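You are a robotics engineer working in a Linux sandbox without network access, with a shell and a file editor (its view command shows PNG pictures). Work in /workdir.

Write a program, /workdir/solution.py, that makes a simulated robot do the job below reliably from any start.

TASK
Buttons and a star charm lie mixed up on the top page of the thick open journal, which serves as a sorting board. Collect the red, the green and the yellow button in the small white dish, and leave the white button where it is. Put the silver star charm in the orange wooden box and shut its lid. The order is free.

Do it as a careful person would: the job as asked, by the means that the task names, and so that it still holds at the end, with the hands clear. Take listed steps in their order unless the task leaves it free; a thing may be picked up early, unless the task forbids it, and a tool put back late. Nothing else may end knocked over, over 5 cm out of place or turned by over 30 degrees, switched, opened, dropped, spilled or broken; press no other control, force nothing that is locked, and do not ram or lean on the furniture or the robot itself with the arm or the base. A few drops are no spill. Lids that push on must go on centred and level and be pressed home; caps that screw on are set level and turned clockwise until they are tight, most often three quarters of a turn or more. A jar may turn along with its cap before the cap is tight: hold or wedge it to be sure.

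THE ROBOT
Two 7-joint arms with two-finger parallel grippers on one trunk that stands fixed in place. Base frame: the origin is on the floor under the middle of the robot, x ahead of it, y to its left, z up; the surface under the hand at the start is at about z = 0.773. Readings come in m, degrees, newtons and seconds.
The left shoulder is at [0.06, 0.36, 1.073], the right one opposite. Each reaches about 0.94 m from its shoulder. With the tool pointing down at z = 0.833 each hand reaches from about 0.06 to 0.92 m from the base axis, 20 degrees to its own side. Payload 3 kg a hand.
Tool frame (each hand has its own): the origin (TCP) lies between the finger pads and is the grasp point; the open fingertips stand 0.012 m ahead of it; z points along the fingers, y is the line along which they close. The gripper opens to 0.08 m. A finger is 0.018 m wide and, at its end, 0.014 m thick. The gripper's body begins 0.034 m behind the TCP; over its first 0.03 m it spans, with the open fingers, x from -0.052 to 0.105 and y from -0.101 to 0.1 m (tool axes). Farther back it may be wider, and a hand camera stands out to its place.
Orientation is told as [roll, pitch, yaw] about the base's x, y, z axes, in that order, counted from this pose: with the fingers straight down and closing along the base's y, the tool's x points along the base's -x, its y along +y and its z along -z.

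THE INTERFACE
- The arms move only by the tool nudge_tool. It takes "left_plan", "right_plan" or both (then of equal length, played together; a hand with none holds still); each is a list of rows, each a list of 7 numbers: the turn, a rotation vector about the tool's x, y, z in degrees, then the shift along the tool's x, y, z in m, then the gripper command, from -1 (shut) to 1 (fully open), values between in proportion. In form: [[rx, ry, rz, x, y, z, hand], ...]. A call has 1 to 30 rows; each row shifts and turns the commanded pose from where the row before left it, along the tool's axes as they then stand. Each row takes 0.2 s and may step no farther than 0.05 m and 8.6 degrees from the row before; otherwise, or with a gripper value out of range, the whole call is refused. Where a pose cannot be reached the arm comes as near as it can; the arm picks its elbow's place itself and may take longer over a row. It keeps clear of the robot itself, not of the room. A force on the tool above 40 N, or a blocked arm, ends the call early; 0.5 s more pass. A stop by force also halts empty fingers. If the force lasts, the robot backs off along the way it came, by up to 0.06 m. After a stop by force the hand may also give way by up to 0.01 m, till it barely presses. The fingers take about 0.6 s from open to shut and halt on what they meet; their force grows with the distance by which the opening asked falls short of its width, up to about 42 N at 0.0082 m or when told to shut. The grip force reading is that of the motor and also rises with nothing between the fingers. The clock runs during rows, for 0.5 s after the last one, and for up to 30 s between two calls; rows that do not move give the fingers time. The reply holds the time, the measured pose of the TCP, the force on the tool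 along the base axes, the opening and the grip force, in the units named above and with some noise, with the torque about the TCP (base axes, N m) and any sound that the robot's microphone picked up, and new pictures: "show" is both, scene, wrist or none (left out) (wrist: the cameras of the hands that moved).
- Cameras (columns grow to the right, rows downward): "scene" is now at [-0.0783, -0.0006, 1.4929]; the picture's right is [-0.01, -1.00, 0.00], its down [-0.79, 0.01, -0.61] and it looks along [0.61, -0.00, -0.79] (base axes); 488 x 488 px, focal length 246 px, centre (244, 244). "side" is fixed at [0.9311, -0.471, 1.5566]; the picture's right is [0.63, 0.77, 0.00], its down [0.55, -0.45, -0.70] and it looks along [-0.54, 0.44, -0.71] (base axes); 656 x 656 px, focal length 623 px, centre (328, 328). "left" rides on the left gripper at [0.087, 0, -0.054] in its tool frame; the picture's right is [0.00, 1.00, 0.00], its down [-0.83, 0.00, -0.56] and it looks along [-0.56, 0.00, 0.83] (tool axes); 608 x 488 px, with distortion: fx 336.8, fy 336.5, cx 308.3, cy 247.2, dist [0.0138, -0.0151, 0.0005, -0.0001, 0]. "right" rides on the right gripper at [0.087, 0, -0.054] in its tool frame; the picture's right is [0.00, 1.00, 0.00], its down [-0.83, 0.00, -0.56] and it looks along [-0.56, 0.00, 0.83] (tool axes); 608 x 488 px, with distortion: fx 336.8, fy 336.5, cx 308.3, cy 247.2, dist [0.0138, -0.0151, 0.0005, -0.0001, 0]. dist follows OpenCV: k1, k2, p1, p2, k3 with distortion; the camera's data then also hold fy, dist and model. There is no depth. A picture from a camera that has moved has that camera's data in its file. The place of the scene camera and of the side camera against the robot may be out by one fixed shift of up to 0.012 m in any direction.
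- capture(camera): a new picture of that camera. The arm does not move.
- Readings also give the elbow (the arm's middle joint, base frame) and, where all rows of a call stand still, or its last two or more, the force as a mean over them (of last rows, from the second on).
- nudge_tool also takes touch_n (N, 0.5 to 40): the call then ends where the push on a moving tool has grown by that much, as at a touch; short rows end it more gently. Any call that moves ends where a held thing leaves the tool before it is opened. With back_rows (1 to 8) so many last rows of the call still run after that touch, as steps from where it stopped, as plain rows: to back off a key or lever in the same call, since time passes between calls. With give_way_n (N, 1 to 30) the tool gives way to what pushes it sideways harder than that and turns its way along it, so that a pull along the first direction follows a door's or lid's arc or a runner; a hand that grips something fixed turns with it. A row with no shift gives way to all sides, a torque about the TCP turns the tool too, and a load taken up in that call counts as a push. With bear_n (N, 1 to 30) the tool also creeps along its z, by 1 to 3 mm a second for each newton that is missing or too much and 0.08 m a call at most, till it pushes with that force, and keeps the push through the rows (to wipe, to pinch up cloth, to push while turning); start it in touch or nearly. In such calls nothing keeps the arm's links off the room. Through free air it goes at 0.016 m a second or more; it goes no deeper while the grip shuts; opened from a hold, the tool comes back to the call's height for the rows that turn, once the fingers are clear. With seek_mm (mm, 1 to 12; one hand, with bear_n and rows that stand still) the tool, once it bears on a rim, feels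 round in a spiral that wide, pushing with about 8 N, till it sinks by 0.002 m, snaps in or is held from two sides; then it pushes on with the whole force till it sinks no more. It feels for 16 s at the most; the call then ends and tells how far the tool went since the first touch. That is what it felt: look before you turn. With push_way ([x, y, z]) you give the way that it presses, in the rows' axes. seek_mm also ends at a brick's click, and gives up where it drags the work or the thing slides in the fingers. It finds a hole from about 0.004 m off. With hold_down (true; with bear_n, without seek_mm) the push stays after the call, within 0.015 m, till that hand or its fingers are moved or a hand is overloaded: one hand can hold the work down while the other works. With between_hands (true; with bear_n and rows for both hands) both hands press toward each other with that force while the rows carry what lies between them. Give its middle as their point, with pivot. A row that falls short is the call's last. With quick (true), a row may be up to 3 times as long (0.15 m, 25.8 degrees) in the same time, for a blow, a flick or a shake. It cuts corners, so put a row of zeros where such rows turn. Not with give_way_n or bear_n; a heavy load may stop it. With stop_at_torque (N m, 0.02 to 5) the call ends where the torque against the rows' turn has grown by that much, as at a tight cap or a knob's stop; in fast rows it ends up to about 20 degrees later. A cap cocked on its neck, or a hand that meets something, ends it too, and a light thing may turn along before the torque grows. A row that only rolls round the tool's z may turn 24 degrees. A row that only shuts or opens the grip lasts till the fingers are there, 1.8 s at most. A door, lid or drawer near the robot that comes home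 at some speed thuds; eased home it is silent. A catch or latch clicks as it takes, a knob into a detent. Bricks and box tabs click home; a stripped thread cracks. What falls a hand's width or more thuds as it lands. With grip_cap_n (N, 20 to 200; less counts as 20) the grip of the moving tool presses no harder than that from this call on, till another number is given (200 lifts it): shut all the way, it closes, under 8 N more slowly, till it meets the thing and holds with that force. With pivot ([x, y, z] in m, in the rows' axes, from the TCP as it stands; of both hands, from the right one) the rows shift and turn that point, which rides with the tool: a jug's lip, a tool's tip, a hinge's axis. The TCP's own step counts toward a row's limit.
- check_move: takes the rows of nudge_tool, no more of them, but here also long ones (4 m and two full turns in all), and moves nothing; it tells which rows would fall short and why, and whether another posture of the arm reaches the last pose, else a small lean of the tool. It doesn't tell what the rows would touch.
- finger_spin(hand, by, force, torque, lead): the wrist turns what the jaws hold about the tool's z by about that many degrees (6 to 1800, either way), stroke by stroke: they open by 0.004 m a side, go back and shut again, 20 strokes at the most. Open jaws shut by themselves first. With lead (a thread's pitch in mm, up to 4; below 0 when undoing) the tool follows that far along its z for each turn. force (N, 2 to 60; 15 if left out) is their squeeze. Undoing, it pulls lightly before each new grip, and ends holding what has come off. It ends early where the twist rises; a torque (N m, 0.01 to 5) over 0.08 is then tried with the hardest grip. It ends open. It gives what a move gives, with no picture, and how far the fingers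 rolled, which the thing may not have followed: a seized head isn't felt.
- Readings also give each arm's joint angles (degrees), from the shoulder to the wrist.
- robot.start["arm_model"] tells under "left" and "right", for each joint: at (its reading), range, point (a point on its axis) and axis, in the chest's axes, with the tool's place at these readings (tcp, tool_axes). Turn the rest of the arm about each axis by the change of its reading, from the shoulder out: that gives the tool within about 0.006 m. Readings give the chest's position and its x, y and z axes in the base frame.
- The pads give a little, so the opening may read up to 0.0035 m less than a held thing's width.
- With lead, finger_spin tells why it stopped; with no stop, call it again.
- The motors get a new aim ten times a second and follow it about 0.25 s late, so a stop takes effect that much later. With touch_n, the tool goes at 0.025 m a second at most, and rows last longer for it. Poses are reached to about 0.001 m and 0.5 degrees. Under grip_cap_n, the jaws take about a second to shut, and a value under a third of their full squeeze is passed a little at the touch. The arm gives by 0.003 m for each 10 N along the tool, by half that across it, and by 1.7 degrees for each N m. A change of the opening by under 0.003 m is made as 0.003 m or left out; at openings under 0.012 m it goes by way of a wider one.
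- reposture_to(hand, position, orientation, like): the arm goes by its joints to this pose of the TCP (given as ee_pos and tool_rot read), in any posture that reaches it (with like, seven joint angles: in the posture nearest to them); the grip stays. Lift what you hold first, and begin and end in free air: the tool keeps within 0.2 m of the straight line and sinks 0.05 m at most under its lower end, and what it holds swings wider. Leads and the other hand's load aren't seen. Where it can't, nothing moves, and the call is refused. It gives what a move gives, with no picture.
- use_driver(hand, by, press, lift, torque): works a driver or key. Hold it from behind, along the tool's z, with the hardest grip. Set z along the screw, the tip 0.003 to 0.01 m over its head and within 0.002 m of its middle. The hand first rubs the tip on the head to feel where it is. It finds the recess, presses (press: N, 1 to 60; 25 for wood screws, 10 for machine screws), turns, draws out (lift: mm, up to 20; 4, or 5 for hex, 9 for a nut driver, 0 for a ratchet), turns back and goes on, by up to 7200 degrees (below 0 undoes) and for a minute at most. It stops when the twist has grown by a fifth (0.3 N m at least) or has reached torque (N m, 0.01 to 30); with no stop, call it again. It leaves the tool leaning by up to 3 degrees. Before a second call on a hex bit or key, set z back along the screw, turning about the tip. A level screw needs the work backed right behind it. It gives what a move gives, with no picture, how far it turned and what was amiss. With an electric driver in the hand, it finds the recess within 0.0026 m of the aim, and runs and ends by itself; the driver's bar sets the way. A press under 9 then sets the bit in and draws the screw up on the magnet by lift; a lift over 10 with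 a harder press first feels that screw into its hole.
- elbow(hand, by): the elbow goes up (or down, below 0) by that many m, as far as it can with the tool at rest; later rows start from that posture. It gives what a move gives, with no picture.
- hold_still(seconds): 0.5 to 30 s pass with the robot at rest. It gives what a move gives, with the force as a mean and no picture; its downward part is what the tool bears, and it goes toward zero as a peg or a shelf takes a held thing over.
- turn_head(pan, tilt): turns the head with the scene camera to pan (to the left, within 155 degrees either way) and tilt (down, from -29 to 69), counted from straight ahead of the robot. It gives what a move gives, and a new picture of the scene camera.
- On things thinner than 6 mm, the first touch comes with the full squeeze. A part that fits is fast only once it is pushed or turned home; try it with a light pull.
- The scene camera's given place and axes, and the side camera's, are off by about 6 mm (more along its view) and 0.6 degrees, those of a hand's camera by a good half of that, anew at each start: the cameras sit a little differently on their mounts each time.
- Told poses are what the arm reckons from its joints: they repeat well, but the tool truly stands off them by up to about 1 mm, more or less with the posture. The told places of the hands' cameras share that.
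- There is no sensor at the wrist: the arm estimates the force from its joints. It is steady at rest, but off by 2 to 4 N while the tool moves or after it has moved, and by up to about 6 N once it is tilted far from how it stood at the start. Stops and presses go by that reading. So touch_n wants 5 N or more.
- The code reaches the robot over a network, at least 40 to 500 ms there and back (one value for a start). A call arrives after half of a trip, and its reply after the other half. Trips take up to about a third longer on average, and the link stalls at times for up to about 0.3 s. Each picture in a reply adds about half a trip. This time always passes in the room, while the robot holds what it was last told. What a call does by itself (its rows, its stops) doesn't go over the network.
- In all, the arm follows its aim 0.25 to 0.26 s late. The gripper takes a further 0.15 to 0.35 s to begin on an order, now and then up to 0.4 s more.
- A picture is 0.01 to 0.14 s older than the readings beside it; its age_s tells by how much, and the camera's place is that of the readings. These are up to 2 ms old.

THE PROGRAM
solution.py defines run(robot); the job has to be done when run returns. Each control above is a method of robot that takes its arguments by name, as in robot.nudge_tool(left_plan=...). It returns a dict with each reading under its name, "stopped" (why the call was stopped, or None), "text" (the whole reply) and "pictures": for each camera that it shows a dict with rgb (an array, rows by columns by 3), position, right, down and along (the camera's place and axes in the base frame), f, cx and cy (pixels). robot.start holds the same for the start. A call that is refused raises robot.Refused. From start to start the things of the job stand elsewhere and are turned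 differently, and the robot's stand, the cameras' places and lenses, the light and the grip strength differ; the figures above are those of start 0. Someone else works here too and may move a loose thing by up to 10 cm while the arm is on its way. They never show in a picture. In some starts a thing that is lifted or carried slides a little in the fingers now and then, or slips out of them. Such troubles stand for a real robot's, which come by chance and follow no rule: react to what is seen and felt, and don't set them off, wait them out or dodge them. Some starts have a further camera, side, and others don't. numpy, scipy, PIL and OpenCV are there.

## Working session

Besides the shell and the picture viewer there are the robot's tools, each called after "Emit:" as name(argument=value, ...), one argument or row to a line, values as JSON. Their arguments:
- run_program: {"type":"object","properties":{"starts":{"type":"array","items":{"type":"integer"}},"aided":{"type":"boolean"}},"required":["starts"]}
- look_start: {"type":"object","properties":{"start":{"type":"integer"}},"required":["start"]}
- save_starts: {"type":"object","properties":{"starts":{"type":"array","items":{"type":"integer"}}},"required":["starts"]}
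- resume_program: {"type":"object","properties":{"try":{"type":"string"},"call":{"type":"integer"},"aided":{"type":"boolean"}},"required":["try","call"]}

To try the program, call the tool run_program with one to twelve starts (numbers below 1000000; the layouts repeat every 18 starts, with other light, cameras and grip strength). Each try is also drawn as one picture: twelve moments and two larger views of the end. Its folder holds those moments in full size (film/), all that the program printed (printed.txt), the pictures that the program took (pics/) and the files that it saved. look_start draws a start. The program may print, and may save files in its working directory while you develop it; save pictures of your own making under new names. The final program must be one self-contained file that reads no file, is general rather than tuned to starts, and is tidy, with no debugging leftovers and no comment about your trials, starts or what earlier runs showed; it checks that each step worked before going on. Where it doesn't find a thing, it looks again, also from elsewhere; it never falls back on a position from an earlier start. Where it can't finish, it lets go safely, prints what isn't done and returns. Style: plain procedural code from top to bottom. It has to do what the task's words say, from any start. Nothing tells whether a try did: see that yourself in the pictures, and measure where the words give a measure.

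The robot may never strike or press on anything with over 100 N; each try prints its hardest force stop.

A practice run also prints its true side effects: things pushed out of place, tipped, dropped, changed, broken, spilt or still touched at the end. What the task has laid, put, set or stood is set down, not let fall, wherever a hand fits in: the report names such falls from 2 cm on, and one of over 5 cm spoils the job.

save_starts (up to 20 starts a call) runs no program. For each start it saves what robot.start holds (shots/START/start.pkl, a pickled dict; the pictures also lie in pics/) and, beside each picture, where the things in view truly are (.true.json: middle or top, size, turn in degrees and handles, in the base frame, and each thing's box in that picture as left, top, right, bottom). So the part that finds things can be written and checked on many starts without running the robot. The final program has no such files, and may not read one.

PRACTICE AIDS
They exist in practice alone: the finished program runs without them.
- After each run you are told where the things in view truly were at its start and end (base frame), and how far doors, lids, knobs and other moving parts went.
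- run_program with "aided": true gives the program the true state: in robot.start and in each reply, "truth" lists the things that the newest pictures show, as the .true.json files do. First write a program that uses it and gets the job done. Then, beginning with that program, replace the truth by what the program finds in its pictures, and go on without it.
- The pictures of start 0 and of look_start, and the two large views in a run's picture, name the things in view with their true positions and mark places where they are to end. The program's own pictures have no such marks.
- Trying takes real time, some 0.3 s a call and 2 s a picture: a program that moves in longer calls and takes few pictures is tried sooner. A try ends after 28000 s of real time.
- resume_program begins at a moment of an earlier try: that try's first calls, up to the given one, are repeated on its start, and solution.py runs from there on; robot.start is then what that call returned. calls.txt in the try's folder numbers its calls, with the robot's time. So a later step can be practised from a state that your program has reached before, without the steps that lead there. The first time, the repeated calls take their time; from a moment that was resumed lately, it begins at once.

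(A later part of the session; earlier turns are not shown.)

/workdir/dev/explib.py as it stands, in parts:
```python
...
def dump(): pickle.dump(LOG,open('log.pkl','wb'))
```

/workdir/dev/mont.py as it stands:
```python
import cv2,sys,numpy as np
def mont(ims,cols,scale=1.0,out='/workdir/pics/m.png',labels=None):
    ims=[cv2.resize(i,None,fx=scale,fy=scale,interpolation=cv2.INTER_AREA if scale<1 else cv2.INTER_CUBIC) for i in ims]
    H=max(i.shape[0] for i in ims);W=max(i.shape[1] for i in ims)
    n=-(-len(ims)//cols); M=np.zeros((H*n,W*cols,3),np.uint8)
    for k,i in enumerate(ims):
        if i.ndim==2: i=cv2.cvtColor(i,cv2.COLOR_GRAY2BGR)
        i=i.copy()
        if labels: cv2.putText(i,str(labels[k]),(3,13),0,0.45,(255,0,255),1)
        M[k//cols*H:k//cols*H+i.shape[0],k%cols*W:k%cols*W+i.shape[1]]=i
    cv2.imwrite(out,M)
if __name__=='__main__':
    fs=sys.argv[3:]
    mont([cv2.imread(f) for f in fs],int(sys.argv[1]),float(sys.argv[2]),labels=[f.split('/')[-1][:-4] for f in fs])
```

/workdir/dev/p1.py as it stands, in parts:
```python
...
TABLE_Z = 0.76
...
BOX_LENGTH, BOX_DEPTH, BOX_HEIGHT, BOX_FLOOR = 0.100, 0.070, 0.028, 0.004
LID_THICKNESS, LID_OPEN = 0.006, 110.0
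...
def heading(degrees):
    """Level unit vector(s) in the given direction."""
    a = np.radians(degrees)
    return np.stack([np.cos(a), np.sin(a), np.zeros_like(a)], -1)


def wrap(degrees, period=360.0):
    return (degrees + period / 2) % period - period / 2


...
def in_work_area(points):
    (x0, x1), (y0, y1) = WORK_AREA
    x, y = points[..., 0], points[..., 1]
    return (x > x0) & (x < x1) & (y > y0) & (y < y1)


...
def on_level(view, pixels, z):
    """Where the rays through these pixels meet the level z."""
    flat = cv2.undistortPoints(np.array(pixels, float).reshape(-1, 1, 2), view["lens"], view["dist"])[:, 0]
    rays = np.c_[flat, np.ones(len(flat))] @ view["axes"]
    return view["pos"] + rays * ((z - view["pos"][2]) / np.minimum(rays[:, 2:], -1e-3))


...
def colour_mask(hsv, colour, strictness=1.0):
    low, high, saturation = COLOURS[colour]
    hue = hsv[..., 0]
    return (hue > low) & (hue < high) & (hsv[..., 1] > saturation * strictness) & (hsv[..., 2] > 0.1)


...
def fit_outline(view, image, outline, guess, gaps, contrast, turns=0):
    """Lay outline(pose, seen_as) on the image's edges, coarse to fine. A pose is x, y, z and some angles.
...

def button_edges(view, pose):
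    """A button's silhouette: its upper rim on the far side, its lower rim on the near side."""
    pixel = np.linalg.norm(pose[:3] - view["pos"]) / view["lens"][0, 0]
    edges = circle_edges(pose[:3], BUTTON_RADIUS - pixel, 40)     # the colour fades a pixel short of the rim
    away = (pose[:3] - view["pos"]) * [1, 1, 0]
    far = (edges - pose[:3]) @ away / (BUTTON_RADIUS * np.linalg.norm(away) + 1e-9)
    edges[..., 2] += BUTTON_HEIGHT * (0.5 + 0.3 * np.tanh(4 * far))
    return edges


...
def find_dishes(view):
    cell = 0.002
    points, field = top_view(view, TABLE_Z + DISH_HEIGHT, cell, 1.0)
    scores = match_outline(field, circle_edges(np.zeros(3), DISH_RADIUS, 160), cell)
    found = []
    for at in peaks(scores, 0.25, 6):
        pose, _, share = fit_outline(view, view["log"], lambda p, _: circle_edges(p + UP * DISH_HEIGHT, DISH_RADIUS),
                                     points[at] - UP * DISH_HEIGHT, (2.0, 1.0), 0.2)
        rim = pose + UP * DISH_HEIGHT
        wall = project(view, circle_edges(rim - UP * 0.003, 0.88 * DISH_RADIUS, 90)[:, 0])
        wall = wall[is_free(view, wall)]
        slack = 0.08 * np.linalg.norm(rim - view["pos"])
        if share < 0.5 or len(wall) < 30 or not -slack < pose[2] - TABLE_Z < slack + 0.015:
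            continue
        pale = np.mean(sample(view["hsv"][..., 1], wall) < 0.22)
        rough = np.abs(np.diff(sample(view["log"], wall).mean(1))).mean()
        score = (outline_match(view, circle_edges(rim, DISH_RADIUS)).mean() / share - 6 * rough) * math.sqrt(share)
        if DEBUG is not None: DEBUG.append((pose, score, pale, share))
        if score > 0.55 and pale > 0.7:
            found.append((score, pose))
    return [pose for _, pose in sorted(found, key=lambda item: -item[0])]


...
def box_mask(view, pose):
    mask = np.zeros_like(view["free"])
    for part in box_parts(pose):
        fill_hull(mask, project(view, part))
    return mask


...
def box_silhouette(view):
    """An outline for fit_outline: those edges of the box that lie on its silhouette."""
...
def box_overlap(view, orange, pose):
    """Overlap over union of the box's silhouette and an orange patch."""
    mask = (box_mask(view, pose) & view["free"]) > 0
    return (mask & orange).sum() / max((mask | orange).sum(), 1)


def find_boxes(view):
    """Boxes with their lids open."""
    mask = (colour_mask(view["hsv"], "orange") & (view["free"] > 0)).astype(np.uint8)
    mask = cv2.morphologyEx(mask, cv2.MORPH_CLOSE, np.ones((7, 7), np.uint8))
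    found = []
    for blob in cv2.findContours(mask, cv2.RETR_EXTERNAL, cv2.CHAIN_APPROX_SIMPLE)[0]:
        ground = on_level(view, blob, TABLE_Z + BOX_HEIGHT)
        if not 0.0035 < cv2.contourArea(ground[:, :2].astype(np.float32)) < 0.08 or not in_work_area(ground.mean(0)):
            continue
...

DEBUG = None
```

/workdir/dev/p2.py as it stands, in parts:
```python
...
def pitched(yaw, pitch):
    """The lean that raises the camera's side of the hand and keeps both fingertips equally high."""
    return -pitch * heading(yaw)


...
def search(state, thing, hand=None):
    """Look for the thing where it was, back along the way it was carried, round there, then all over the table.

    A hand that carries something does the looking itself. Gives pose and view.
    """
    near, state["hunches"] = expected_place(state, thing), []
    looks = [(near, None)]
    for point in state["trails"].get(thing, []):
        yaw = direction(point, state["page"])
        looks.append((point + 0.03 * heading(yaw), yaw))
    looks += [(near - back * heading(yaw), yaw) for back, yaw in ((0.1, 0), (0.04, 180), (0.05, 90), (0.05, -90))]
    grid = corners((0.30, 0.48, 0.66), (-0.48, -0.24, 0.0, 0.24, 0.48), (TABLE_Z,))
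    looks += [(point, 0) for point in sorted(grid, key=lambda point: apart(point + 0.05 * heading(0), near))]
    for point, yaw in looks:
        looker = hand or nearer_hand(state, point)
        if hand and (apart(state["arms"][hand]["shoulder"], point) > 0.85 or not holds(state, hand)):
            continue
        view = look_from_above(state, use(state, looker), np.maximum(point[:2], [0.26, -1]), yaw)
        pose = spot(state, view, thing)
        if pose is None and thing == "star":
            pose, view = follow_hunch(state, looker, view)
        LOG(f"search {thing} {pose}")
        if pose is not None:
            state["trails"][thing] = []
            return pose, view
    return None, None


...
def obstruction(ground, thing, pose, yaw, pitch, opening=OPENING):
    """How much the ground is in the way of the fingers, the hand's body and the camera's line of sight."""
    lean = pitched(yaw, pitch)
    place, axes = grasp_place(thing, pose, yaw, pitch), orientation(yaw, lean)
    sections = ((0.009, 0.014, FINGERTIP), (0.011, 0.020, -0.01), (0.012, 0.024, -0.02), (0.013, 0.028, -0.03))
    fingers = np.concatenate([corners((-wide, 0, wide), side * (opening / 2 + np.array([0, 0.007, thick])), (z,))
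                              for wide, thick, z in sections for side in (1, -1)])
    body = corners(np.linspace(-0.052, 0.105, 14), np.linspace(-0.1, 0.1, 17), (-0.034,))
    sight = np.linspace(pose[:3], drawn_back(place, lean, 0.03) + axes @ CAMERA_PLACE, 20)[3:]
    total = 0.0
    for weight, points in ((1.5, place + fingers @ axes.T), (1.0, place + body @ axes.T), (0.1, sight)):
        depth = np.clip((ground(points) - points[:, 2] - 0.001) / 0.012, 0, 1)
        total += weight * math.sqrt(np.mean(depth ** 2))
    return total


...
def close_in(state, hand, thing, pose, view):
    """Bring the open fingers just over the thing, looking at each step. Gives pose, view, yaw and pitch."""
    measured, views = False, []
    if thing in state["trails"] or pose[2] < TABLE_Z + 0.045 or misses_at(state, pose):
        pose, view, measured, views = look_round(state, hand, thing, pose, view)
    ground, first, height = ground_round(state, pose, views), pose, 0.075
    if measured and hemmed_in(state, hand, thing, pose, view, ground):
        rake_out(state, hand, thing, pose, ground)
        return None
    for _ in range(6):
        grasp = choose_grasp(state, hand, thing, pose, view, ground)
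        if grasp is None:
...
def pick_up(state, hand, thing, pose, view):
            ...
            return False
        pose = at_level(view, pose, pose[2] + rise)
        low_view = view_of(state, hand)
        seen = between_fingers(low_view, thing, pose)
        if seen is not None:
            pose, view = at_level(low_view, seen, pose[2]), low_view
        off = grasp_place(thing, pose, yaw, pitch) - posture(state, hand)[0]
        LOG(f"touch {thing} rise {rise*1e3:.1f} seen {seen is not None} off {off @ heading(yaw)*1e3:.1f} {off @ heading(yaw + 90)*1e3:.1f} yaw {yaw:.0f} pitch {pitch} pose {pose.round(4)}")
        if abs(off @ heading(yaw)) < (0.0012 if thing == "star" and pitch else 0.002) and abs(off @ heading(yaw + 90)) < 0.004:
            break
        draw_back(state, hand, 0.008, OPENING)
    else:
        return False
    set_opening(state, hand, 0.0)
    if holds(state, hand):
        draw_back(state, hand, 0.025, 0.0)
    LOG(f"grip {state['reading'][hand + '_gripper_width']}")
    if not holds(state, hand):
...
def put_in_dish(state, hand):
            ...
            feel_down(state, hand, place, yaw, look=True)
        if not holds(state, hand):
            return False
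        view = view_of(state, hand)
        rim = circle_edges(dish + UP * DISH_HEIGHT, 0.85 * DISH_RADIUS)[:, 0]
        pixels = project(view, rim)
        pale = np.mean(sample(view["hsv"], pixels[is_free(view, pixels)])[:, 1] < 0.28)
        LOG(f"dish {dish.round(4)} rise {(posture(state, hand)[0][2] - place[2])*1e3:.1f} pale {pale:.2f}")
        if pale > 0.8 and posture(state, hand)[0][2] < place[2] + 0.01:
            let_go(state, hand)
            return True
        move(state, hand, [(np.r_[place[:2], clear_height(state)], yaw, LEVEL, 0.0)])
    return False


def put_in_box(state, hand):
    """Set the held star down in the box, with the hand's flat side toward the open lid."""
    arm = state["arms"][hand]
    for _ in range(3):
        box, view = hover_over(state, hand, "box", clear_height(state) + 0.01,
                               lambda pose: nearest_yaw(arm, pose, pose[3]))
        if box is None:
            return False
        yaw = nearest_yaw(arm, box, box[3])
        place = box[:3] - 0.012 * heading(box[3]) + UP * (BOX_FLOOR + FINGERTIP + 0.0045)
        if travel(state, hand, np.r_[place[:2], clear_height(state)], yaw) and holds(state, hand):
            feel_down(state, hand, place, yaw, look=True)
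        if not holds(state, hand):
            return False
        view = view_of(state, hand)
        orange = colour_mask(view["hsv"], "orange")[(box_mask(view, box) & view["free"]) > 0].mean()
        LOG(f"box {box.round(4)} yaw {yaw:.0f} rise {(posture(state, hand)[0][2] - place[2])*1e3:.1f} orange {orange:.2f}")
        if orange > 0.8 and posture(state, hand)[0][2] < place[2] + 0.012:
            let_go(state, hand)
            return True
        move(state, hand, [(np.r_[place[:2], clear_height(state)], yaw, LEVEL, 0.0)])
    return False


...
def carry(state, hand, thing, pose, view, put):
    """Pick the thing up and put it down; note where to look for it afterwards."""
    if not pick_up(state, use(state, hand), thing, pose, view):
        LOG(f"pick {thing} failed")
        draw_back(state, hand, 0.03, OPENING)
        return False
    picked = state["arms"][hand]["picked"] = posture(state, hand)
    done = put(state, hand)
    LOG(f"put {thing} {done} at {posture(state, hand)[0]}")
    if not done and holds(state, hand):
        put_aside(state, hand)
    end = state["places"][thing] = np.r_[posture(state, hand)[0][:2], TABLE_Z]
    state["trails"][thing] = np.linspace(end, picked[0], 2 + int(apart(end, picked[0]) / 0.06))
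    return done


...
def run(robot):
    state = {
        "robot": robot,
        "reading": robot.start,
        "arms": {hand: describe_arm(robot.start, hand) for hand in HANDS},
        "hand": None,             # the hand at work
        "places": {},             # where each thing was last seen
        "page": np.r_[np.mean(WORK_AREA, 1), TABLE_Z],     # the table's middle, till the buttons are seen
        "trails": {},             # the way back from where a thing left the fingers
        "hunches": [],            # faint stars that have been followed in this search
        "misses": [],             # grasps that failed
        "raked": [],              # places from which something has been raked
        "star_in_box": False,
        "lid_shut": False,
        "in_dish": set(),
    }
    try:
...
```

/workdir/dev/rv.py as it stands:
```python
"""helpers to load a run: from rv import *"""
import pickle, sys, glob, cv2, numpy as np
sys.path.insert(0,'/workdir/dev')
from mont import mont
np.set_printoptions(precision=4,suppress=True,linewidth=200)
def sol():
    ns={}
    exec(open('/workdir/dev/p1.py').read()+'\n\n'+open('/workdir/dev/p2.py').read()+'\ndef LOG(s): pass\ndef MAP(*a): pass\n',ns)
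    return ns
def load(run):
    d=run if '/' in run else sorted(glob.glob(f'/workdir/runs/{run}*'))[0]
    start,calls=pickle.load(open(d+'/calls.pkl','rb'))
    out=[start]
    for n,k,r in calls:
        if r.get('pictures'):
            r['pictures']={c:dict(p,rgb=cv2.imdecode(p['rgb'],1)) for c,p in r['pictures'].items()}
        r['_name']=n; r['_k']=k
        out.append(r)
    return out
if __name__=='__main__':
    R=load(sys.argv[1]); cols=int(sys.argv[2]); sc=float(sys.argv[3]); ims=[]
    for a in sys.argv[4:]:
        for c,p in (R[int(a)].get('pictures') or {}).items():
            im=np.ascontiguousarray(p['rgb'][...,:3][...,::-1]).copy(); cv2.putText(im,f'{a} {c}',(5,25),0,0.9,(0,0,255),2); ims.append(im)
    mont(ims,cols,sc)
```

```bash
cd /workdir/dev; python3 - <<'E'
s=open('p1.py').read()
def rep(a,b,n=1):
    global s
    assert s.count(a)==n,(a,s.count(a))
    s=s.replace(a,b)
a=s.index('def find_boxes'); b=s.index('DEBUG = None')
s=s[:a]+'''def orange_patches(view, strictness):
    """Masks of the patches that have about the box's size and are at least in part deep orange."""
    deep = colour_mask(view["hsv"], "orange")
    mask = (colour_mask(view["hsv"], "orange", strictness) & (view["free"] > 0)).astype(np.uint8)
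    mask = cv2.morphologyEx(mask, cv2.MORPH_CLOSE, np.ones((7, 7), np.uint8))
    patches = []
    for blob in cv2.findContours(mask, cv2.RETR_EXTERNAL, cv2.CHAIN_APPROX_SIMPLE)[0]:
        ground = on_level(view, blob, TABLE_Z + BOX_HEIGHT)
        if 0.0035 < cv2.contourArea(ground[:, :2].astype(np.float32)) < 0.08 and in_work_area(ground.mean(0)):
            patches.append((cv2.drawContours(np.zeros_like(mask), [blob], -1, 1, -1) & view["free"]) > 0)
    return [patch for patch in patches if deep[patch].mean() > 0.15]


def box_guesses(view, orange):
    """The three clearly different poses in which the open box covers an orange patch best."""
    middle = np.argwhere(orange).mean(0)[::-1]
    poses = []
    for turn in range(0, 360, 10):
        pose = np.r_[on_level(view, middle, TABLE_Z + BOX_HEIGHT)[0, :2], TABLE_Z, turn, LID_OPEN]
        for _ in range(3):
            drawn = cv2.moments(box_mask(view, pose) & view["free"], True)
            if drawn["m00"] > 0:
                ends = on_level(view, [middle, (drawn["m10"] / drawn["m00"], drawn["m01"] / drawn["m00"])],
                                TABLE_Z + 1.5 * BOX_HEIGHT)
                pose[:3] += ends[0] - ends[1]
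        poses.append(pose)
    guesses = []
    for pose in sorted(poses, key=lambda pose: -box_overlap(view, orange, pose)):
        if all(abs(wrap(pose[3] - other[3])) > 35 for other in guesses):
            guesses.append(pose)
    return guesses[:3]


def find_boxes(view):
    """Boxes with their lids open. Glare pales the wood, so paler patches are tried where deep ones give none."""
    found = []
    for strictness in (1.0, 0.87, 0.74):
        for orange in orange_patches(view, strictness):
            for guess in box_guesses(view, orange):
                silhouette = box_silhouette(view)
                pose, score, share = fit_outline(
                    view, view["hsv"][..., 1], lambda p, s: silhouette(np.r_[p, LID_OPEN], np.r_[s, LID_OPEN]),
                    guess[:4], (5.0, 2.5, 1.2), 0.1, turns=1)
                pose = np.r_[pose, LID_OPEN]
                overlap = box_overlap(view, orange, pose)
                if DEBUG is not None: DEBUG.append((pose, score, overlap, share, strictness))
                slack = 0.08 * np.linalg.norm(pose[:3] - view["pos"])
                if share > 0.5 and score > 0.5 and overlap > 0.7 and -slack < pose[2] - TABLE_Z < slack + 0.015:
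                    found.append((score + overlap, pose))
        if found:
            break
    return [pose for _, pose in sorted(found, key=lambda item: -item[0])]


'''+s[b:]
open('p1.py','w').write(s)
E
cat > allv.py <<'E'
"""iterate over all pictures of whole runs: views(run) -> (call, hand, view, reading)"""
from rv import *
import re, json, os
cv2.setNumThreads(1)
S=sol()
def truth(layout):
    T={}
    for f in glob.glob(f'/workdir/shots/{layout}/pics/*.true.json'):
        for t in json.load(open(f))['things']:
            if t['name']=='wooden trinket box': T['box']=np.r_[t['centre'][:2],.76,t['yaw']+90,110]
            if t['name']=='trinket dish': T['dish']=np.r_[t['centre'][:2],.76]
    return T
def runs(pat='0*'):
    return [d for d in sorted(glob.glob('/workdir/runs/'+pat)) if os.path.exists(d+'/calls.pkl') and os.path.exists(d+'/trace.txt') and 'survey' in open(d+'/trace.txt').read() and '[1] nudge left' in open(d+'/trace.txt').read()[:200] and int(os.path.basename(d)[:3]) not in range(11,24)]
def marks(d):
    n=0; M=[]
    for l in open(d+'/trace.txt'):
        m=re.match(r'  \[(\d+)\]',l)
        if m: n=int(m[1])
        else: M.append((n,l.strip()))
    return M
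def views(d):
    R=load(d); arms={h:S['describe_arm'](R[0],h) for h in ('left','right')}
    for h in arms:
        for r in R[1:3]:
            if h in (r.get('pictures') or {}):
                e,s=S['mount_error'](r,h)
                if s>arms[h]['error_score']: arms[h].update(error=e,error_score=s)
    for n,r in enumerate(R):
        for h in arms:
            if h in (r.get('pictures') or {}): yield n,h,S['hand_view'](r,h,arms[h]['error'],arms[h]['gains']),r
E
cat > tb.py <<'E'
from allv import *
from multiprocessing import Pool
import time
def one(d):
    T=truth(int(d.split('start')[-1])%18); M=marks(d); out=[]
    if 'box' not in T: return out
    shut=min([n for n,l in M if l.startswith('lid box') and 'None' not in l]+[999])
    low={n for n,l in M if l.startswith('box [')}
    for n,h,v,r in views(d):
        if n>shut+0: break
        px=S['project'](v,S['box_parts'](T['box']).reshape(-1,3)); vis=((px>0)&(px<[608,488])).all(1).mean()
        if n in low:
            f=lambda b,s: S['colour_mask'](v['hsv'],'orange',s)[(S['box_mask'](v,b)&v['free'])>0].mean()
            out.append(('low',d[-14:],n,[round(f(T['box'],s),2) for s in (1,.87,.74)],[round(max(f(T['box']+np.r_[.025*S['heading'](a),0,0],s) for a in range(0,360,45)),2) for s in (1,.87,.74)],[round(min(f(T['box']+np.r_[.025*S['heading'](a),0,0],s) for a in range(0,360,45)),2) for s in (1,.87,.74)])); continue
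        S['DEBUG']=[]; t=time.process_time(); F=S['find_boxes'](v); t=time.process_time()-t
        e=(S['apart'](F[0],T['box'])*1e3,S['wrap'](F[0][3]-T['box'][3]),S['DEBUG'][-1][4]) if F else None
        out.append(('v',d[-14:],n,h,round(vis,2),e,round(t,1),round(r[h+'_ee_pos'][2],2)))
    return out
if __name__=='__main__':
    O=sum(Pool(2).map(one,runs(sys.argv[1] if sys.argv[1:] else '0*'),1),[]); pickle.dump(O,open('/tmp/tb.pkl','wb'))
    V=[o for o in O if o[0]=='v']; print(len(V),'views; mean time',np.mean([o[6] for o in V]))
    print('full view',sum(o[4]==1 for o in V),'missed',[o[1:4]+o[7:] for o in V if o[4]==1 and o[5] is None])
    print('loose',[(o[1:3],o[4],np.round(o[5],1).tolist()) for o in V if o[5] and o[5][2]<1])
    print('wrong',[(o[1:3],o[4],np.round(o[5],1).tolist()) for o in V if o[5] and (o[5][0]>10 or abs(o[5][1])>6)])
    L=[o for o in O if o[0]=='low']; print('low true min',np.min([o[3] for o in L],0),'shifted best max',np.max([o[4] for o in L],0),'shifted worst median',np.median([o[5] for o in L],0))
E
export OMP_NUM_THREADS=1; time python3 tb.py
```

```text
682 views; mean time 0.13475073313782993
full view 194 missed [('ns/008_start12', 13, 'right', 0.9), ('ns/008_start13', 7, 'left', 0.98), ('uns/009_start0', 17, 'left', 0.98), ('uns/009_start0', 18, 'left', 0.98), ('uns/010_start2', 110, 'right', 0.98), ('uns/010_start2', 112, 'right', 0.98), ('uns/010_start2', 113, 'right', 0.98), ('024_start18013', 6, 'right', 0.98)]
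loose [(('uns/006_start4', 0), np.float64(0.5), [11.0, 0.2, 0.7]), (('ns/008_start13', 1), np.float64(1.0), [1.5, -0.5, 0.9]), (('/008_start3020', 0), np.float64(0.62), [5.2, -0.5, 0.9]), (('uns/010_start2', 9), np.float64(0.88), [7.8, -0.9, 0.7]), (('uns/010_start2', 15), np.float64(0.88), [6.4, -1.6, 0.7]), (('uns/010_start2', 70), np.float64(0.31), [15.7, 89.3, 0.9]), (('uns/010_start5', 43), np.float64(0.75), [0.8, 0.1, 0.9]), (('024_start18002', 32), np.float64(0.75), [1.4, 0.6, 0.9]), (('024_start18005', 21), np.float64(0.75), [1.5, 0.1, 0.9]), (('024_start18013', 1), np.float64(1.0), [1.4, -0.1, 0.9])]
wrong [(('uns/004_start0', 6), np.float64(1.0), [15.0, 1.8, 1.0]), (('uns/006_start4', 0), np.float64(0.5), [11.0, 0.2, 0.7]), (('uns/007_start5', 2), np.float64(0.5), [23.0, 173.6, 1.0]), (('ns/008_start14', 1), np.float64(0.75), [12.1, 0.2, 1.0]), (('ns/010_start10', 37), np.float64(0.88), [11.2, -0.5, 1.0]), (('uns/010_start2', 70), np.float64(0.31), [15.7, 89.3, 0.9]), (('uns/010_start2', 71), np.float64(0.31), [17.3, 89.0, 1.0]), (('uns/010_start5', 2), np.float64(0.5), [23.2, 173.8, 1.0]), (('024_start18005', 2), np.float64(0.5), [23.4, 173.6, 1.0])]
low true min [0.87 0.89 0.9 ] shifted best max [0.96 0.98 0.99] shifted worst median [0.48 0.49 0.5 ]
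real	1m11.436s
user	2m17.542s
sys	0m2.419s
```

```bash
cd /workdir/dev; cat > tb2.py <<'E'
from allv import *
ims=[];L=[]
for run,ns in (('008_start12',[13]),('008_start13',[7]),('009_start0',[17]),('010_start2',[110,70]),('024_start18013',[6]),('007_start5',[2]),('004_start0',[6])):
    d='/workdir/runs/'+run
    for n,h,v,r in views(d):
        if n in ns:
            S['DEBUG']=[]; F=S['find_boxes'](v); print(run,n,[(np.round(x[0][2:4],3).tolist(),np.round(x[1:],2).tolist()) for x in sorted(S['DEBUG'],key=lambda x:-x[1]-x[2])[:2]])
            ims.append(np.ascontiguousarray(r['pictures'][h]['rgb'][...,::-1])); L.append(f'{run} {n}')
mont(ims,4,.55,labels=L)
E
python3 tb2.py
```

```text
008_start12 13 [([0.756, 60.998], [0.49, 0.92, 0.84, 0.74]), ([0.756, 61.001], [0.49, 0.92, 0.84, 0.87])]
008_start13 7 []
009_start0 17 []
010_start2 70 [([0.758, 191.436], [0.64, 0.99, 0.45, 0.87]), ([0.758, 191.425], [0.64, 0.99, 0.45, 0.87])]
010_start2 110 [([0.753, 190.671], [0.74, 0.96, 0.43, 0.87]), ([0.753, 190.698], [0.74, 0.96, 0.43, 0.74])]
024_start18013 6 []
007_start5 2 [([0.752, 74.357], [0.68, 0.97, 0.39, 1.0]), ([0.731, 248.608], [0.55, 0.89, 0.74, 1.0])]
004_start0 6 [([0.748, 282.838], [0.66, 0.93, 1.0, 1.0]), ([0.748, 282.776], [0.66, 0.93, 1.0, 1.0])]
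```

View /workdir/pics/m.png

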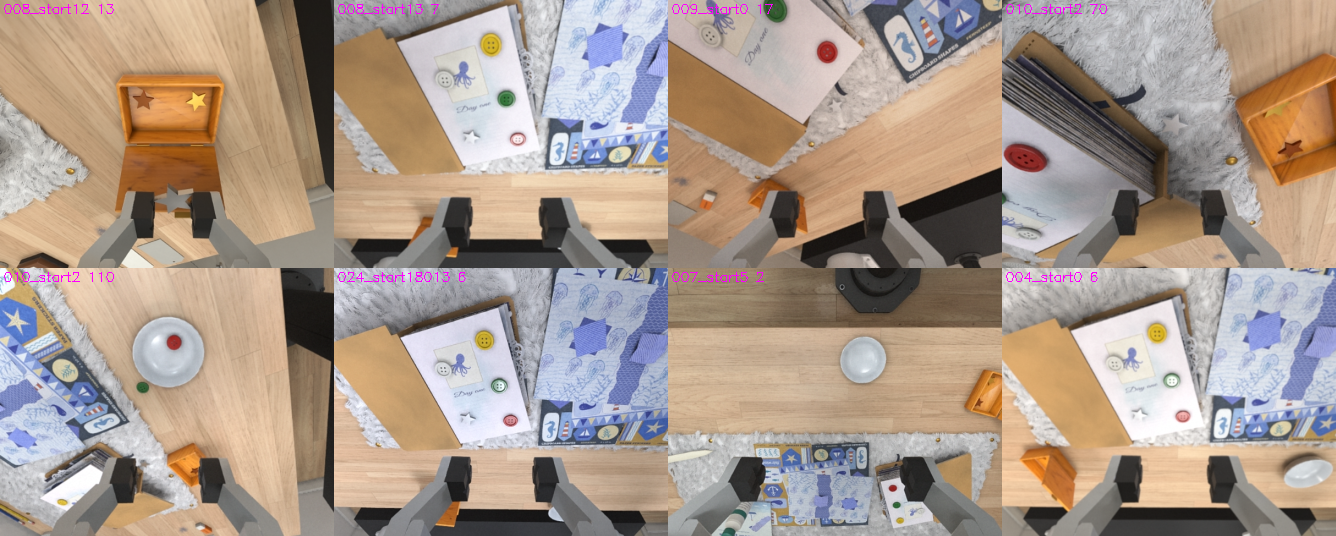

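```bash
cd /workdir/dev; python3 - <<'E'
s=open('p1.py').read()
def rep(a,b,n=1):
    global s
    assert s.count(a)==n,(a,s.count(a))
    s=s.replace(a,b)
a=s.index('def find_boxes'); b=s.index('DEBUG = None')
s=s[:a]+'''def fit_box(view, orange):
    """Score, share in sight and pose of the open box that explains an orange patch best."""
    fits = []
    for guess in box_guesses(view, orange):
        silhouette = box_silhouette(view)
        pose, score, share = fit_outline(
            view, view["hsv"][..., 1], lambda p, s: silhouette(np.r_[p, LID_OPEN], np.r_[s, LID_OPEN]),
            guess[:4], (5.0, 2.5, 1.2), 0.1, turns=1)
        pose = np.r_[pose, LID_OPEN]
        fits.append((score + box_overlap(view, orange, pose), share, pose))
    return max(fits, key=lambda fit: fit[0])


def find_boxes(view):
    """Boxes with their lids open. Glare pales the wood, so paler patches are tried where deep ones give none."""
    found = []
    for strictness in (1.0, 0.87, 0.74):
        for orange in orange_patches(view, strictness):
            score, share, pose = fit_box(view, orange)
            if DEBUG is not None: DEBUG.append((pose, score, 0, share, strictness))
            if share > 0.5 and score > 1.25 and on_table(view, pose):
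                found.append((score, pose))
        if found:
            break
    return [pose for _, pose in sorted(found, key=lambda item: -item[0])]


'''+s[b:]
rep('''def button_edges(''','''def on_table(view, pose):
    slack = 0.08 * np.linalg.norm(pose[:3] - view["pos"])
    return -slack < pose[2] - TABLE_Z < slack + 0.015


def button_edges(''')
rep('''        slack = 0.08 * np.linalg.norm(rim - view["pos"])
        if share < 0.5 or len(wall) < 30 or not -slack < pose[2] - TABLE_Z < slack + 0.015:
''','''        if share < 0.5 or len(wall) < 30 or not on_table(view, pose):
''')
open('p1.py','w').write(s)
s=open('tb.py').read()
rep("out.append(('v',","out+=[('f',d[-14:],n,round(x[1],2),round(x[3],2),x[4],S['apart'](x[0],T['box'])<.02 and abs(S['wrap'](x[0][3]-T['box'][3]))<8,S['on_table'](v,x[0])) for x in S['DEBUG']]\n        out.append(('v',")
s+='''    F=[o for o in O if o[0]=='f' and o[4]>.5 and o[7]]
    print('right, lowest',[o[1:6] for o in sorted(F,key=lambda o:o[3]) if o[6]][:8]); print('wrong, highest',[o[1:6] for o in sorted(F,key=lambda o:-o[3]) if not o[6]][:8])
'''
open('tb.py','w').write(s)
E
export OMP_NUM_THREADS=1; python3 tb.py | sed 's/np.float64//g'
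```

```text
682 views; mean time 0.13343108504398826
full view 194 missed [('ns/008_start13', 7, 'left', 0.98), ('uns/009_start0', 17, 'left', 0.98), ('uns/009_start0', 18, 'left', 0.98), ('uns/010_start2', 110, 'right', 0.98), ('uns/010_start2', 112, 'right', 0.98), ('uns/010_start2', 113, 'right', 0.98), ('024_start18013', 6, 'right', 0.98)]
loose [(('ns/008_start13', 1), (1.0), [1.5, -0.5, 0.9]), (('uns/009_start0', 47), (0.38), [3.4, -0.1, 0.9]), (('uns/010_start2', 9), (0.88), [7.8, -0.9, 0.7]), (('uns/010_start5', 43), (0.75), [0.8, 0.1, 0.9]), (('024_start18002', 32), (0.75), [1.4, 0.6, 0.9]), (('024_start18005', 21), (0.75), [1.5, 0.1, 0.9]), (('024_start18010', 23), (0.75), [1.6, -0.2, 0.7]), (('024_start18013', 1), (1.0), [1.4, -0.1, 0.9])]
wrong [(('uns/004_start0', 6), (1.0), [15.0, 1.8, 1.0]), (('uns/006_start4', 0), (0.5), [71.8, -88.3, 1.0]), (('ns/008_start14', 1), (0.75), [12.1, 0.2, 1.0]), (('ns/010_start10', 37), (0.88), [11.2, -0.5, 1.0]), (('uns/010_start2', 71), (0.31), [17.3, 89.0, 1.0])]
low true min [0.87 0.89 0.9 ] shifted best max [0.96 0.98 0.99] shifted worst median [0.48 0.49 0.5 ]
right, lowest [('024_start18010', 23, (1.06), 0.64, 0.87), ('uns/010_start2', 15, (1.3), 0.69, 1.0), ('/008_start3020', 0, (1.33), 0.75, 1.0), ('ns/008_start12', 13, (1.4), 0.84, 1.0), ('uns/004_start0', 21, (1.42), 1.0, 1.0), ('ns/008_start17', 1, (1.42), 1.0, 1.0), ('uns/009_start0', 47, (1.42), 0.6, 0.87), ('uns/010_start2', 85, (1.43), 0.82, 1.0)]
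wrong, highest [('uns/010_start2', 71, (1.47), 0.69, 1.0), ('uns/006_start4', 0, (1.27), 0.64, 1.0), ('uns/010_start2', 9, (1.04), 0.91, 1.0), ('uns/010_start2', 9, (1.04), 0.91, 0.87), ('uns/010_start2', 39, (1.0), 0.52, 1.0), ('uns/010_start5', 43, (0.87), 0.86, 1.0), ('024_start18010', 23, (0.8), 0.78, 1.0)]
```

```bash
cd /workdir/dev; python3 - <<'E'
s=open('p1.py').read()
def rep(a,b,n=1):
    global s
    assert s.count(a)==n,(a,s.count(a))
    s=s.replace(a,b)
rep('score > 1.25 and','score > 1.35 and')
open('p1.py','w').write(s)
s=open('p2.py').read()
rep('''colour_mask(view["hsv"], "orange")[(box_mask(view, box) & view["free"]) > 0].mean()''','''colour_mask(view["hsv"], "orange", 0.8)[(box_mask(view, box) & view["free"]) > 0].mean()''')
rep('if orange > 0.8 and','if orange > 0.7 and')
rep('if pale > 0.8 and posture','if pale > 0.7 and posture')
rep('''            state["trails"][thing] = []
''','''            state["trails"].pop(thing, None)
''')
rep('if thing in state["trails"] or pose[2]','if thing in state["carried"] or pose[2]')
rep('''    done = put(state, hand)
''','''    state["carried"].add(thing)
    done = put(state, hand)
''')
rep('''        "trails": {}, ''','''        "carried": set(),         # things that have left their first place
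        "trails": {}, ''')
rep('''        if abs(off @ heading(yaw)) < (0.0012 if thing == "star" and pitch else 0.002) and abs(off @ heading(yaw + 90)) < 0.004:
''','''        if abs(off @ heading(yaw)) < tolerance and abs(off @ heading(yaw + 90)) < 0.004:
''')
rep('''    lean = pitched(yaw, pitch)
    state["misses"].append((pose, yaw, pitch))
''','''    lean, tolerance = pitched(yaw, pitch), 0.0012 if thing == "star" and pitch else 0.002
    state["misses"].append((pose, yaw, pitch))
''')
open('p2.py','w').write(s)
E
cat > td.py <<'E'
from allv import *
from multiprocessing import Pool
def one(d):
    T=truth(int(d.split('start')[-1])%18); out=[]
    if 'dish' not in T: return out
    low={n for n,l in marks(d) if l.startswith('dish [')}
    for n,h,v,r in views(d):
        px=S['project'](v,S['circle_edges'](T['dish']+[0,0,.0255],.05)[:,0]); vis=S['is_free'](v,px).mean()
        if vis<.6 and n%3: continue
        S['DEBUG']=[]; F=S['find_dishes'](v)
        out.append(('v',d[-14:],n,round(vis,2),round(S['apart'](F[0],T['dish'])*1e3,1) if F else None,round(r[h+'_ee_pos'][2],2),n in low))
        out+=[('f',d[-14:],n,round(x[1],2),round(x[2],2),round(x[3],2),S['apart'](x[0],T['dish'])<.02) for x in S['DEBUG']]
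    return out
if __name__=='__main__':
    O=sum(Pool(2).map(one,runs(),1),[]); pickle.dump(O,open('/tmp/td.pkl','wb'))
    V=[o for o in O if o[0]=='v' and not o[6]]
    print(len(V),'visible',sum(o[3]>.85 for o in V),'missed',[o[1:4]+o[5:6] for o in V if o[3]>.85 and o[4] is None][:30])
    print('wrong',[o[1:5] for o in V if o[4] and o[4]>12][:30])
    F=[o for o in O if o[0]=='f' and o[4]>.7]
    print('wrong, highest',[o[1:6] for o in sorted(F,key=lambda o:-o[3]) if not o[6]][:6])
    print('right scores',np.percentile([o[3] for o in F if o[6] and o[5]>.85],[1,5,20,50]),'pale',np.percentile([o[4] for o in O if o[0]=='f' and o[6] and o[3]>.55],[0,1,5,20]))
E
export OMP_NUM_THREADS=1; time python3 td.py | sed 's/np.float64//g'
```

```text
911 visible 500 missed []
wrong [('024_start18013', 22, (0.62), 15.0)]
wrong, highest [('uns/010_start1', 64, np.float32(0.44), (1.0), 1.0), ('uns/010_start1', 63, np.float32(0.41), (1.0), 1.0), ('uns/007_start5', 18, np.float32(0.39), (1.0), 0.55), ('/008_start2019', 2, np.float32(0.39), (0.88), 0.5), ('/008_start1018', 6, np.float32(0.37), (0.73), 0.5), ('ns/008_start11', 158, np.float32(0.37), (0.92), 0.98)]
right scores [0.7  0.73 0.86 0.89] pale [1. 1. 1. 1.]
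real	1m53.087s
user	3m31.984s
sys	0m10.920s
```

```bash
cd /workdir/dev; cat > tf.py <<'E'
from allv import *
from multiprocessing import Pool
def one(d):
    T=truth(int(d.split('start')[-1])%18); out=[]; M=marks(d)
    if 'dish' not in T or 'box' not in T: return out
    P={}
    for n,l in M:
        m=re.match(r'touch (\w+) .*pose \[(.*)\]',l)
        if m: P.setdefault(m[1],[]).append((n,np.array(m[2].split(),float)))
    for n,h,v,r in views(d):
        for th in ('red','green','yellow','star'):
            if th not in P: continue
            F=S['find'](v,th); tcp=np.array(r[h+'_ee_pos'])
            ok=lambda p: any(S['apart'](S['at_level'](v,p,q[2]),q)<.02 for _,q in P[th]) or np.linalg.norm(p[:3]-tcp)<.03 or (S['apart'](S['at_level'](v,p,.765),T['box' if th=='star' else 'dish'])<.05)
            out+=[('fp',d[-14:],n,th,p[:3].round(3).tolist(),[round(float(s),2) for s,q in v.get('stars',[]) if q is p]) for p in F if not ok(p)]
            n0,q=P[th][0]
            if n<n0-1 and len(P[th])<3:
                vis=S['is_free'](v,S['project'](v,S['circle_edges'](q[:3],.013)[:,0])).mean()
                if vis==1: out.append(('v',d[-14:],n,th,round(float(np.linalg.norm(q[:3]-v['pos'])),2),any(ok(p) for p in F)))
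    return out
if __name__=='__main__':
    O=sum(Pool(2).map(one,[d for d in runs(sys.argv[1]) if int(os.path.basename(d)[:3]) not in (9,10)],1),[]); pickle.dump(O,open('/tmp/tf.pkl','wb'))
    for th in ('red','green','yellow','star'):
        V=[o for o in O if o[0]=='v' and o[3]==th]
        print(th,[(f'{a}-{b}',sum(o[5] for o in V if a<=o[4]<b),sum(1 for o in V if a<=o[4]<b)) for a,b in ((0,.15),(.15,.22),(.22,.32),(.32,1))])
    for o in [o for o in O if o[0]=='fp'][:40]: print(o[1:])
E
export OMP_NUM_THREADS=1; time python3 tf.py '0*' | sed 's/np.float64//g'
```

```text
Still running in the background as job /tmp/bash_jobs.1000/797459f388b0 (pid 5667).
```

```bash
cat /tmp/bash_jobs.1000/797459f388b0/stdout | cut -c1-160; cat /tmp/bash_jobs.1000/797459f388b0/stderr
```

```text
red [('0-0.15', 34, 34), ('0.15-0.22', 84, 85), ('0.22-0.32', 94, 105), ('0.32-1', 69, 69)]
green [('0-0.15', 37, 38), ('0.15-0.22', 122, 122), ('0.22-0.32', 146, 150), ('0.32-1', 63, 63)]
yellow [('0-0.15', 43, 43), ('0.15-0.22', 91, 91), ('0.22-0.32', 189, 190), ('0.32-1', 74, 74)]
star [('0-0.15', 22, 30), ('0.15-0.22', 49, 52), ('0.22-0.32', 36, 57), ('0.32-1', 26, 58)]
('uns/006_start2', 6, 'yellow', [0.84, -0.131, 0.876], [])
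('uns/006_start4', 5, 'yellow', [0.89, -0.128, 0.877], [])
('ns/007_start10', 0, 'yellow', [0.809, -0.532, 0.914], [])
('uns/007_start6', 28, 'yellow', [0.896, -0.092, 0.86], [])
('uns/007_start7', 29, 'yellow', [0.773, -0.02, 0.887], [])
('uns/007_start8', 17, 'yellow', [0.347, 0.095, 0.756], [])
('uns/007_start9', 2, 'star', [0.622, -0.329, 0.823], [0.78])
('uns/007_start9', 5, 'yellow', [0.829, -0.067, 0.904], [])
('uns/007_start9', 29, 'yellow', [0.947, -0.046, 0.859], [])
('/008_start1018', 0, 'star', [0.599, -0.209, 0.762], [0.44])
('ns/008_start11', 27, 'yellow', [0.868, -0.027, 0.849], [])
('ns/008_start11', 40, 'star', [0.569, -0.313, 0.792], [0.48])
('ns/008_start11', 101, 'yellow', [0.818, -0.166, 0.874], [])
('ns/008_start11', 124, 'yellow', [0.821, -0.171, 0.873], [])
('ns/008_start11', 131, 'yellow', [0.779, -0.223, 0.862], [])
('ns/008_start11', 133, 'yellow', [0.705, -0.172, 0.898], [])
('ns/008_start11', 135, 'yellow', [0.69, -0.162, 0.905], [])
('ns/008_start11', 137, 'yellow', [0.689, -0.161, 0.906], [])
('ns/008_start11', 139, 'yellow', [0.786, -0.226, 0.86], [])
('ns/008_start12', 6, 'yellow', [0.785, -0.176, 0.876], [])
('ns/008_start16', 26, 'star', [0.674, -0.246, 0.804], [0.48])
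('ns/008_start17', 0, 'yellow', [0.741, -0.344, 0.927], [])
('ns/008_start17', 0, 'star', [0.66, 0.036, 0.833], [0.47])
('ns/008_start17', 4, 'star', [0.67, 0.039, 0.822], [0.49])
('ns/008_start17', 5, 'star', [0.675, 0.035, 0.815], [0.43])
('ns/008_start17', 6, 'yellow', [0.785, 0.082, 0.853], [])
('ns/008_start17', 34, 'yellow', [0.735, 0.041, 0.87], [])
('ns/008_start17', 46, 'yellow', [0.865, -0.1, 0.879], [])
('/008_start2019', 5, 'yellow', [0.835, -0.121, 0.88], [])
('/008_start2019', 30, 'yellow', [0.968, 0.032, 0.816], [])
('024_start18002', 19, 'yellow', [0.934, -0.044, 0.829], [])
('024_start18002', 56, 'yellow', [0.938, -0.032, 0.862], [])
('024_start18011', 46, 'yellow', [0.811, -0.145, 0.88], [])
('024_start18013', 0, 'yellow', [0.858, -0.449, 0.918], [])
('024_start18013', 13, 'yellow', [0.897, -0.296, 0.856], [])

real	19m0.130s
user	36m6.016s
sys	0m39.402s
```

```bash
cd /workdir/dev; cat > tf2.py <<'E'
from allv import *
O=[o for o in pickle.load(open('/tmp/tf.pkl','rb')) if o[0]=='fp' and not (o[1].endswith('start17') and o[3]=='star')]
ims=[];L=[];keep=[]
for d in runs():
    want=[o for o in O if d.endswith(o[1])]
    if not want: continue
    for n,h,v,r in views(d):
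        for o in want:
            if o[2]!=n: continue
            S['DEBUG']=[]; F=S['find'](v,o[3]); p=[p for p in F if np.linalg.norm(p[:3]-o[4])<.002]
            if not p: continue
            p=p[0]; x=[x for x in S['DEBUG'] if x[0] is p][0]; keep.append((o,v,p))
            u,w=S['project'](v,p[:3]).astype(int); im=cv2.copyMakeBorder(r['pictures'][h]['rgb'][...,::-1],80,80,80,80,0)
            ims.append(cv2.resize(im[w+30:w+130,u+30:u+130],(150,150))); L.append(' '.join(f'{float(a):.2f}'.lstrip('0') for a in x[1:]))
pickle.dump(keep,open('/tmp/fp.pkl','wb'))
mont(ims,8,1,labels=L)
E
OMP_NUM_THREADS=1 python3 tf2.py
```

```text
(no output)
```

View /workdir/pics/m.png

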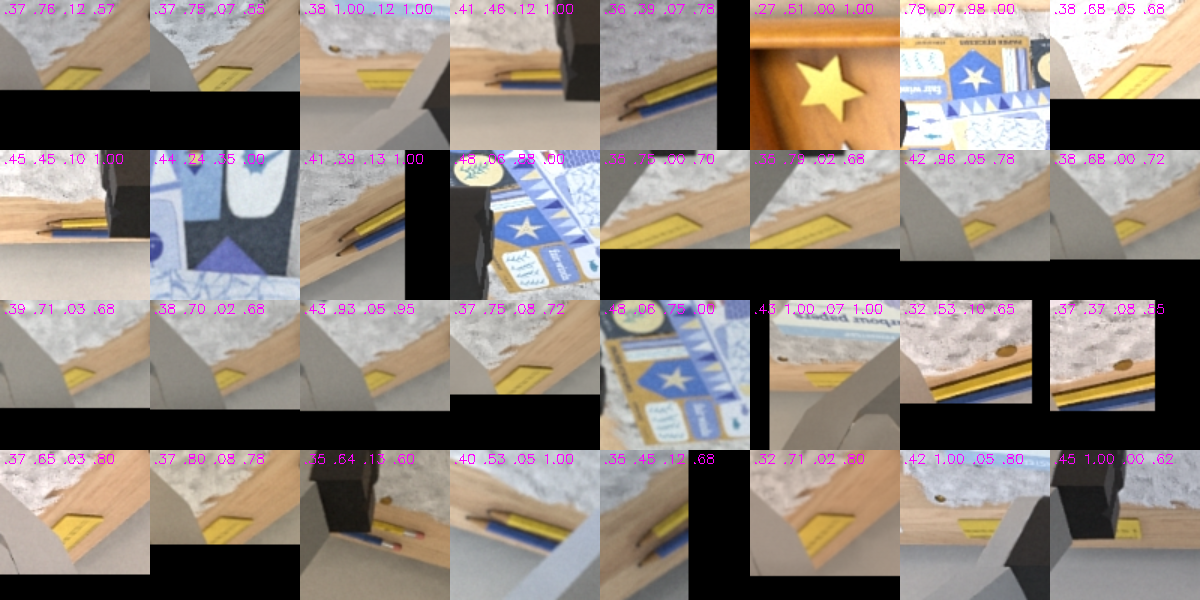

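```bash
cd /workdir/dev; cat > tf3.py <<'E'
from allv import *
from multiprocessing import Pool
def rnd(v,p):
    e=S['button_edges'](v,p); fr=S['is_free'](v,S['project'](v,e[:,0])); m=S['outline_match'](dict(v,log=v['tint']*3),e)[fr]
    m2=S['outline_match'](v,e)[fr]
    return round(float(m.mean()),2),round(float(m2.mean()),2)
def one(d):
    out=[];P={}
    for n,l in marks(d):
        m=re.match(r'touch (\w+) .*pose \[(.*)\]',l)
        if m: P.setdefault(m[1],[]).append(np.array(m[2].split(),float))
    for n,h,v,r in views(d):
        for th in ('red','green','yellow'):
            for p in S['find'](v,th):
                if any(S['apart'](S['at_level'](v,p,q[2]),q)<.01 for q in P.get(th,[])): out.append((*rnd(v,p),d[-12:],n,th,round(float(np.linalg.norm(p[:3]-v['pos'])),2)))
    return out
if __name__=='__main__':
    K=pickle.load(open('/tmp/fp.pkl','rb'))
    print('false',sorted(rnd(v,p) for o,v,p in K if o[3]=='yellow')[::-1][:14])
    for o,v,p in K:
        if o[3]=='star':
            top=p[:3]+[0,0,.003]; c=S['sample'](v['hsv'],S['project'](v,S['disc'](top,.0045))); g=S['sample'](v['hsv'],S['project'](v,S['circle_edges'](top,.0135)[:,0]))
            print(o[1:3],np.median(c,0),np.percentile(g,[20,50,80],0).T.round(2).tolist())
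    O=sum(Pool(2).map(one,runs('008*')+runs('024*')+runs('010*')[:2],1),[]); print(len(O),'true',np.percentile([o[:2] for o in O],[0,1,5,20],0).T); print(sorted(O)[:8])
E
OMP_NUM_THREADS=1 python3 tf3.py
```

```text
false [(0.84, 0.75), (0.74, 0.66), (0.69, 0.61), (0.68, 0.57), (0.67, 0.56), (0.67, 0.49), (0.66, 0.55), (0.66, 0.53), (0.66, 0.51), (0.64, 0.53), (0.63, 0.48), (0.62, 0.51), (0.61, 0.49), (0.58, 0.49)]
('uns/007_start9', 2) [70.8374  0.0809  0.9853] [[220.81, 221.18, 221.48], [0.42, 0.53, 0.55], [0.93, 0.95, 0.97]]
('/008_start1018', 0) [213.8201   0.2367   0.3497] [[205.68, 214.21, 223.66], [0.06, 0.24, 0.34], [0.36, 0.68, 0.82]]
('ns/008_start11', 40) [60.8099  0.0513  0.8735] [[221.33, 221.67, 222.15], [0.44, 0.53, 0.57], [0.84, 0.86, 0.88]]
('ns/008_start16', 26) [63.367   0.0496  0.7506] [[221.37, 221.95, 222.67], [0.46, 0.54, 0.57], [0.74, 0.75, 0.75]]
1016 true [[0.83   0.89   0.94   0.97  ]
 [0.77   0.8815 0.95   0.97  ]]
[(0.83, 0.84, '4_start18010', 6, 'red', 0.25), (0.85, 0.78, '08_start2019', 34, 'yellow', 0.22), (0.86, 0.96, '/010_start10', 89, 'red', 0.11), (0.86, 0.96, '08_start2019', 47, 'green', 0.12), (0.87, 0.82, '4_start18002', 5, 'red', 0.26), (0.87, 0.97, '4_start18010', 55, 'green', 0.11), (0.87, 0.98, '08_start3020', 44, 'green', 0.11), (0.88, 0.82, '08_start2019', 9, 'yellow', 0.21)]
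```

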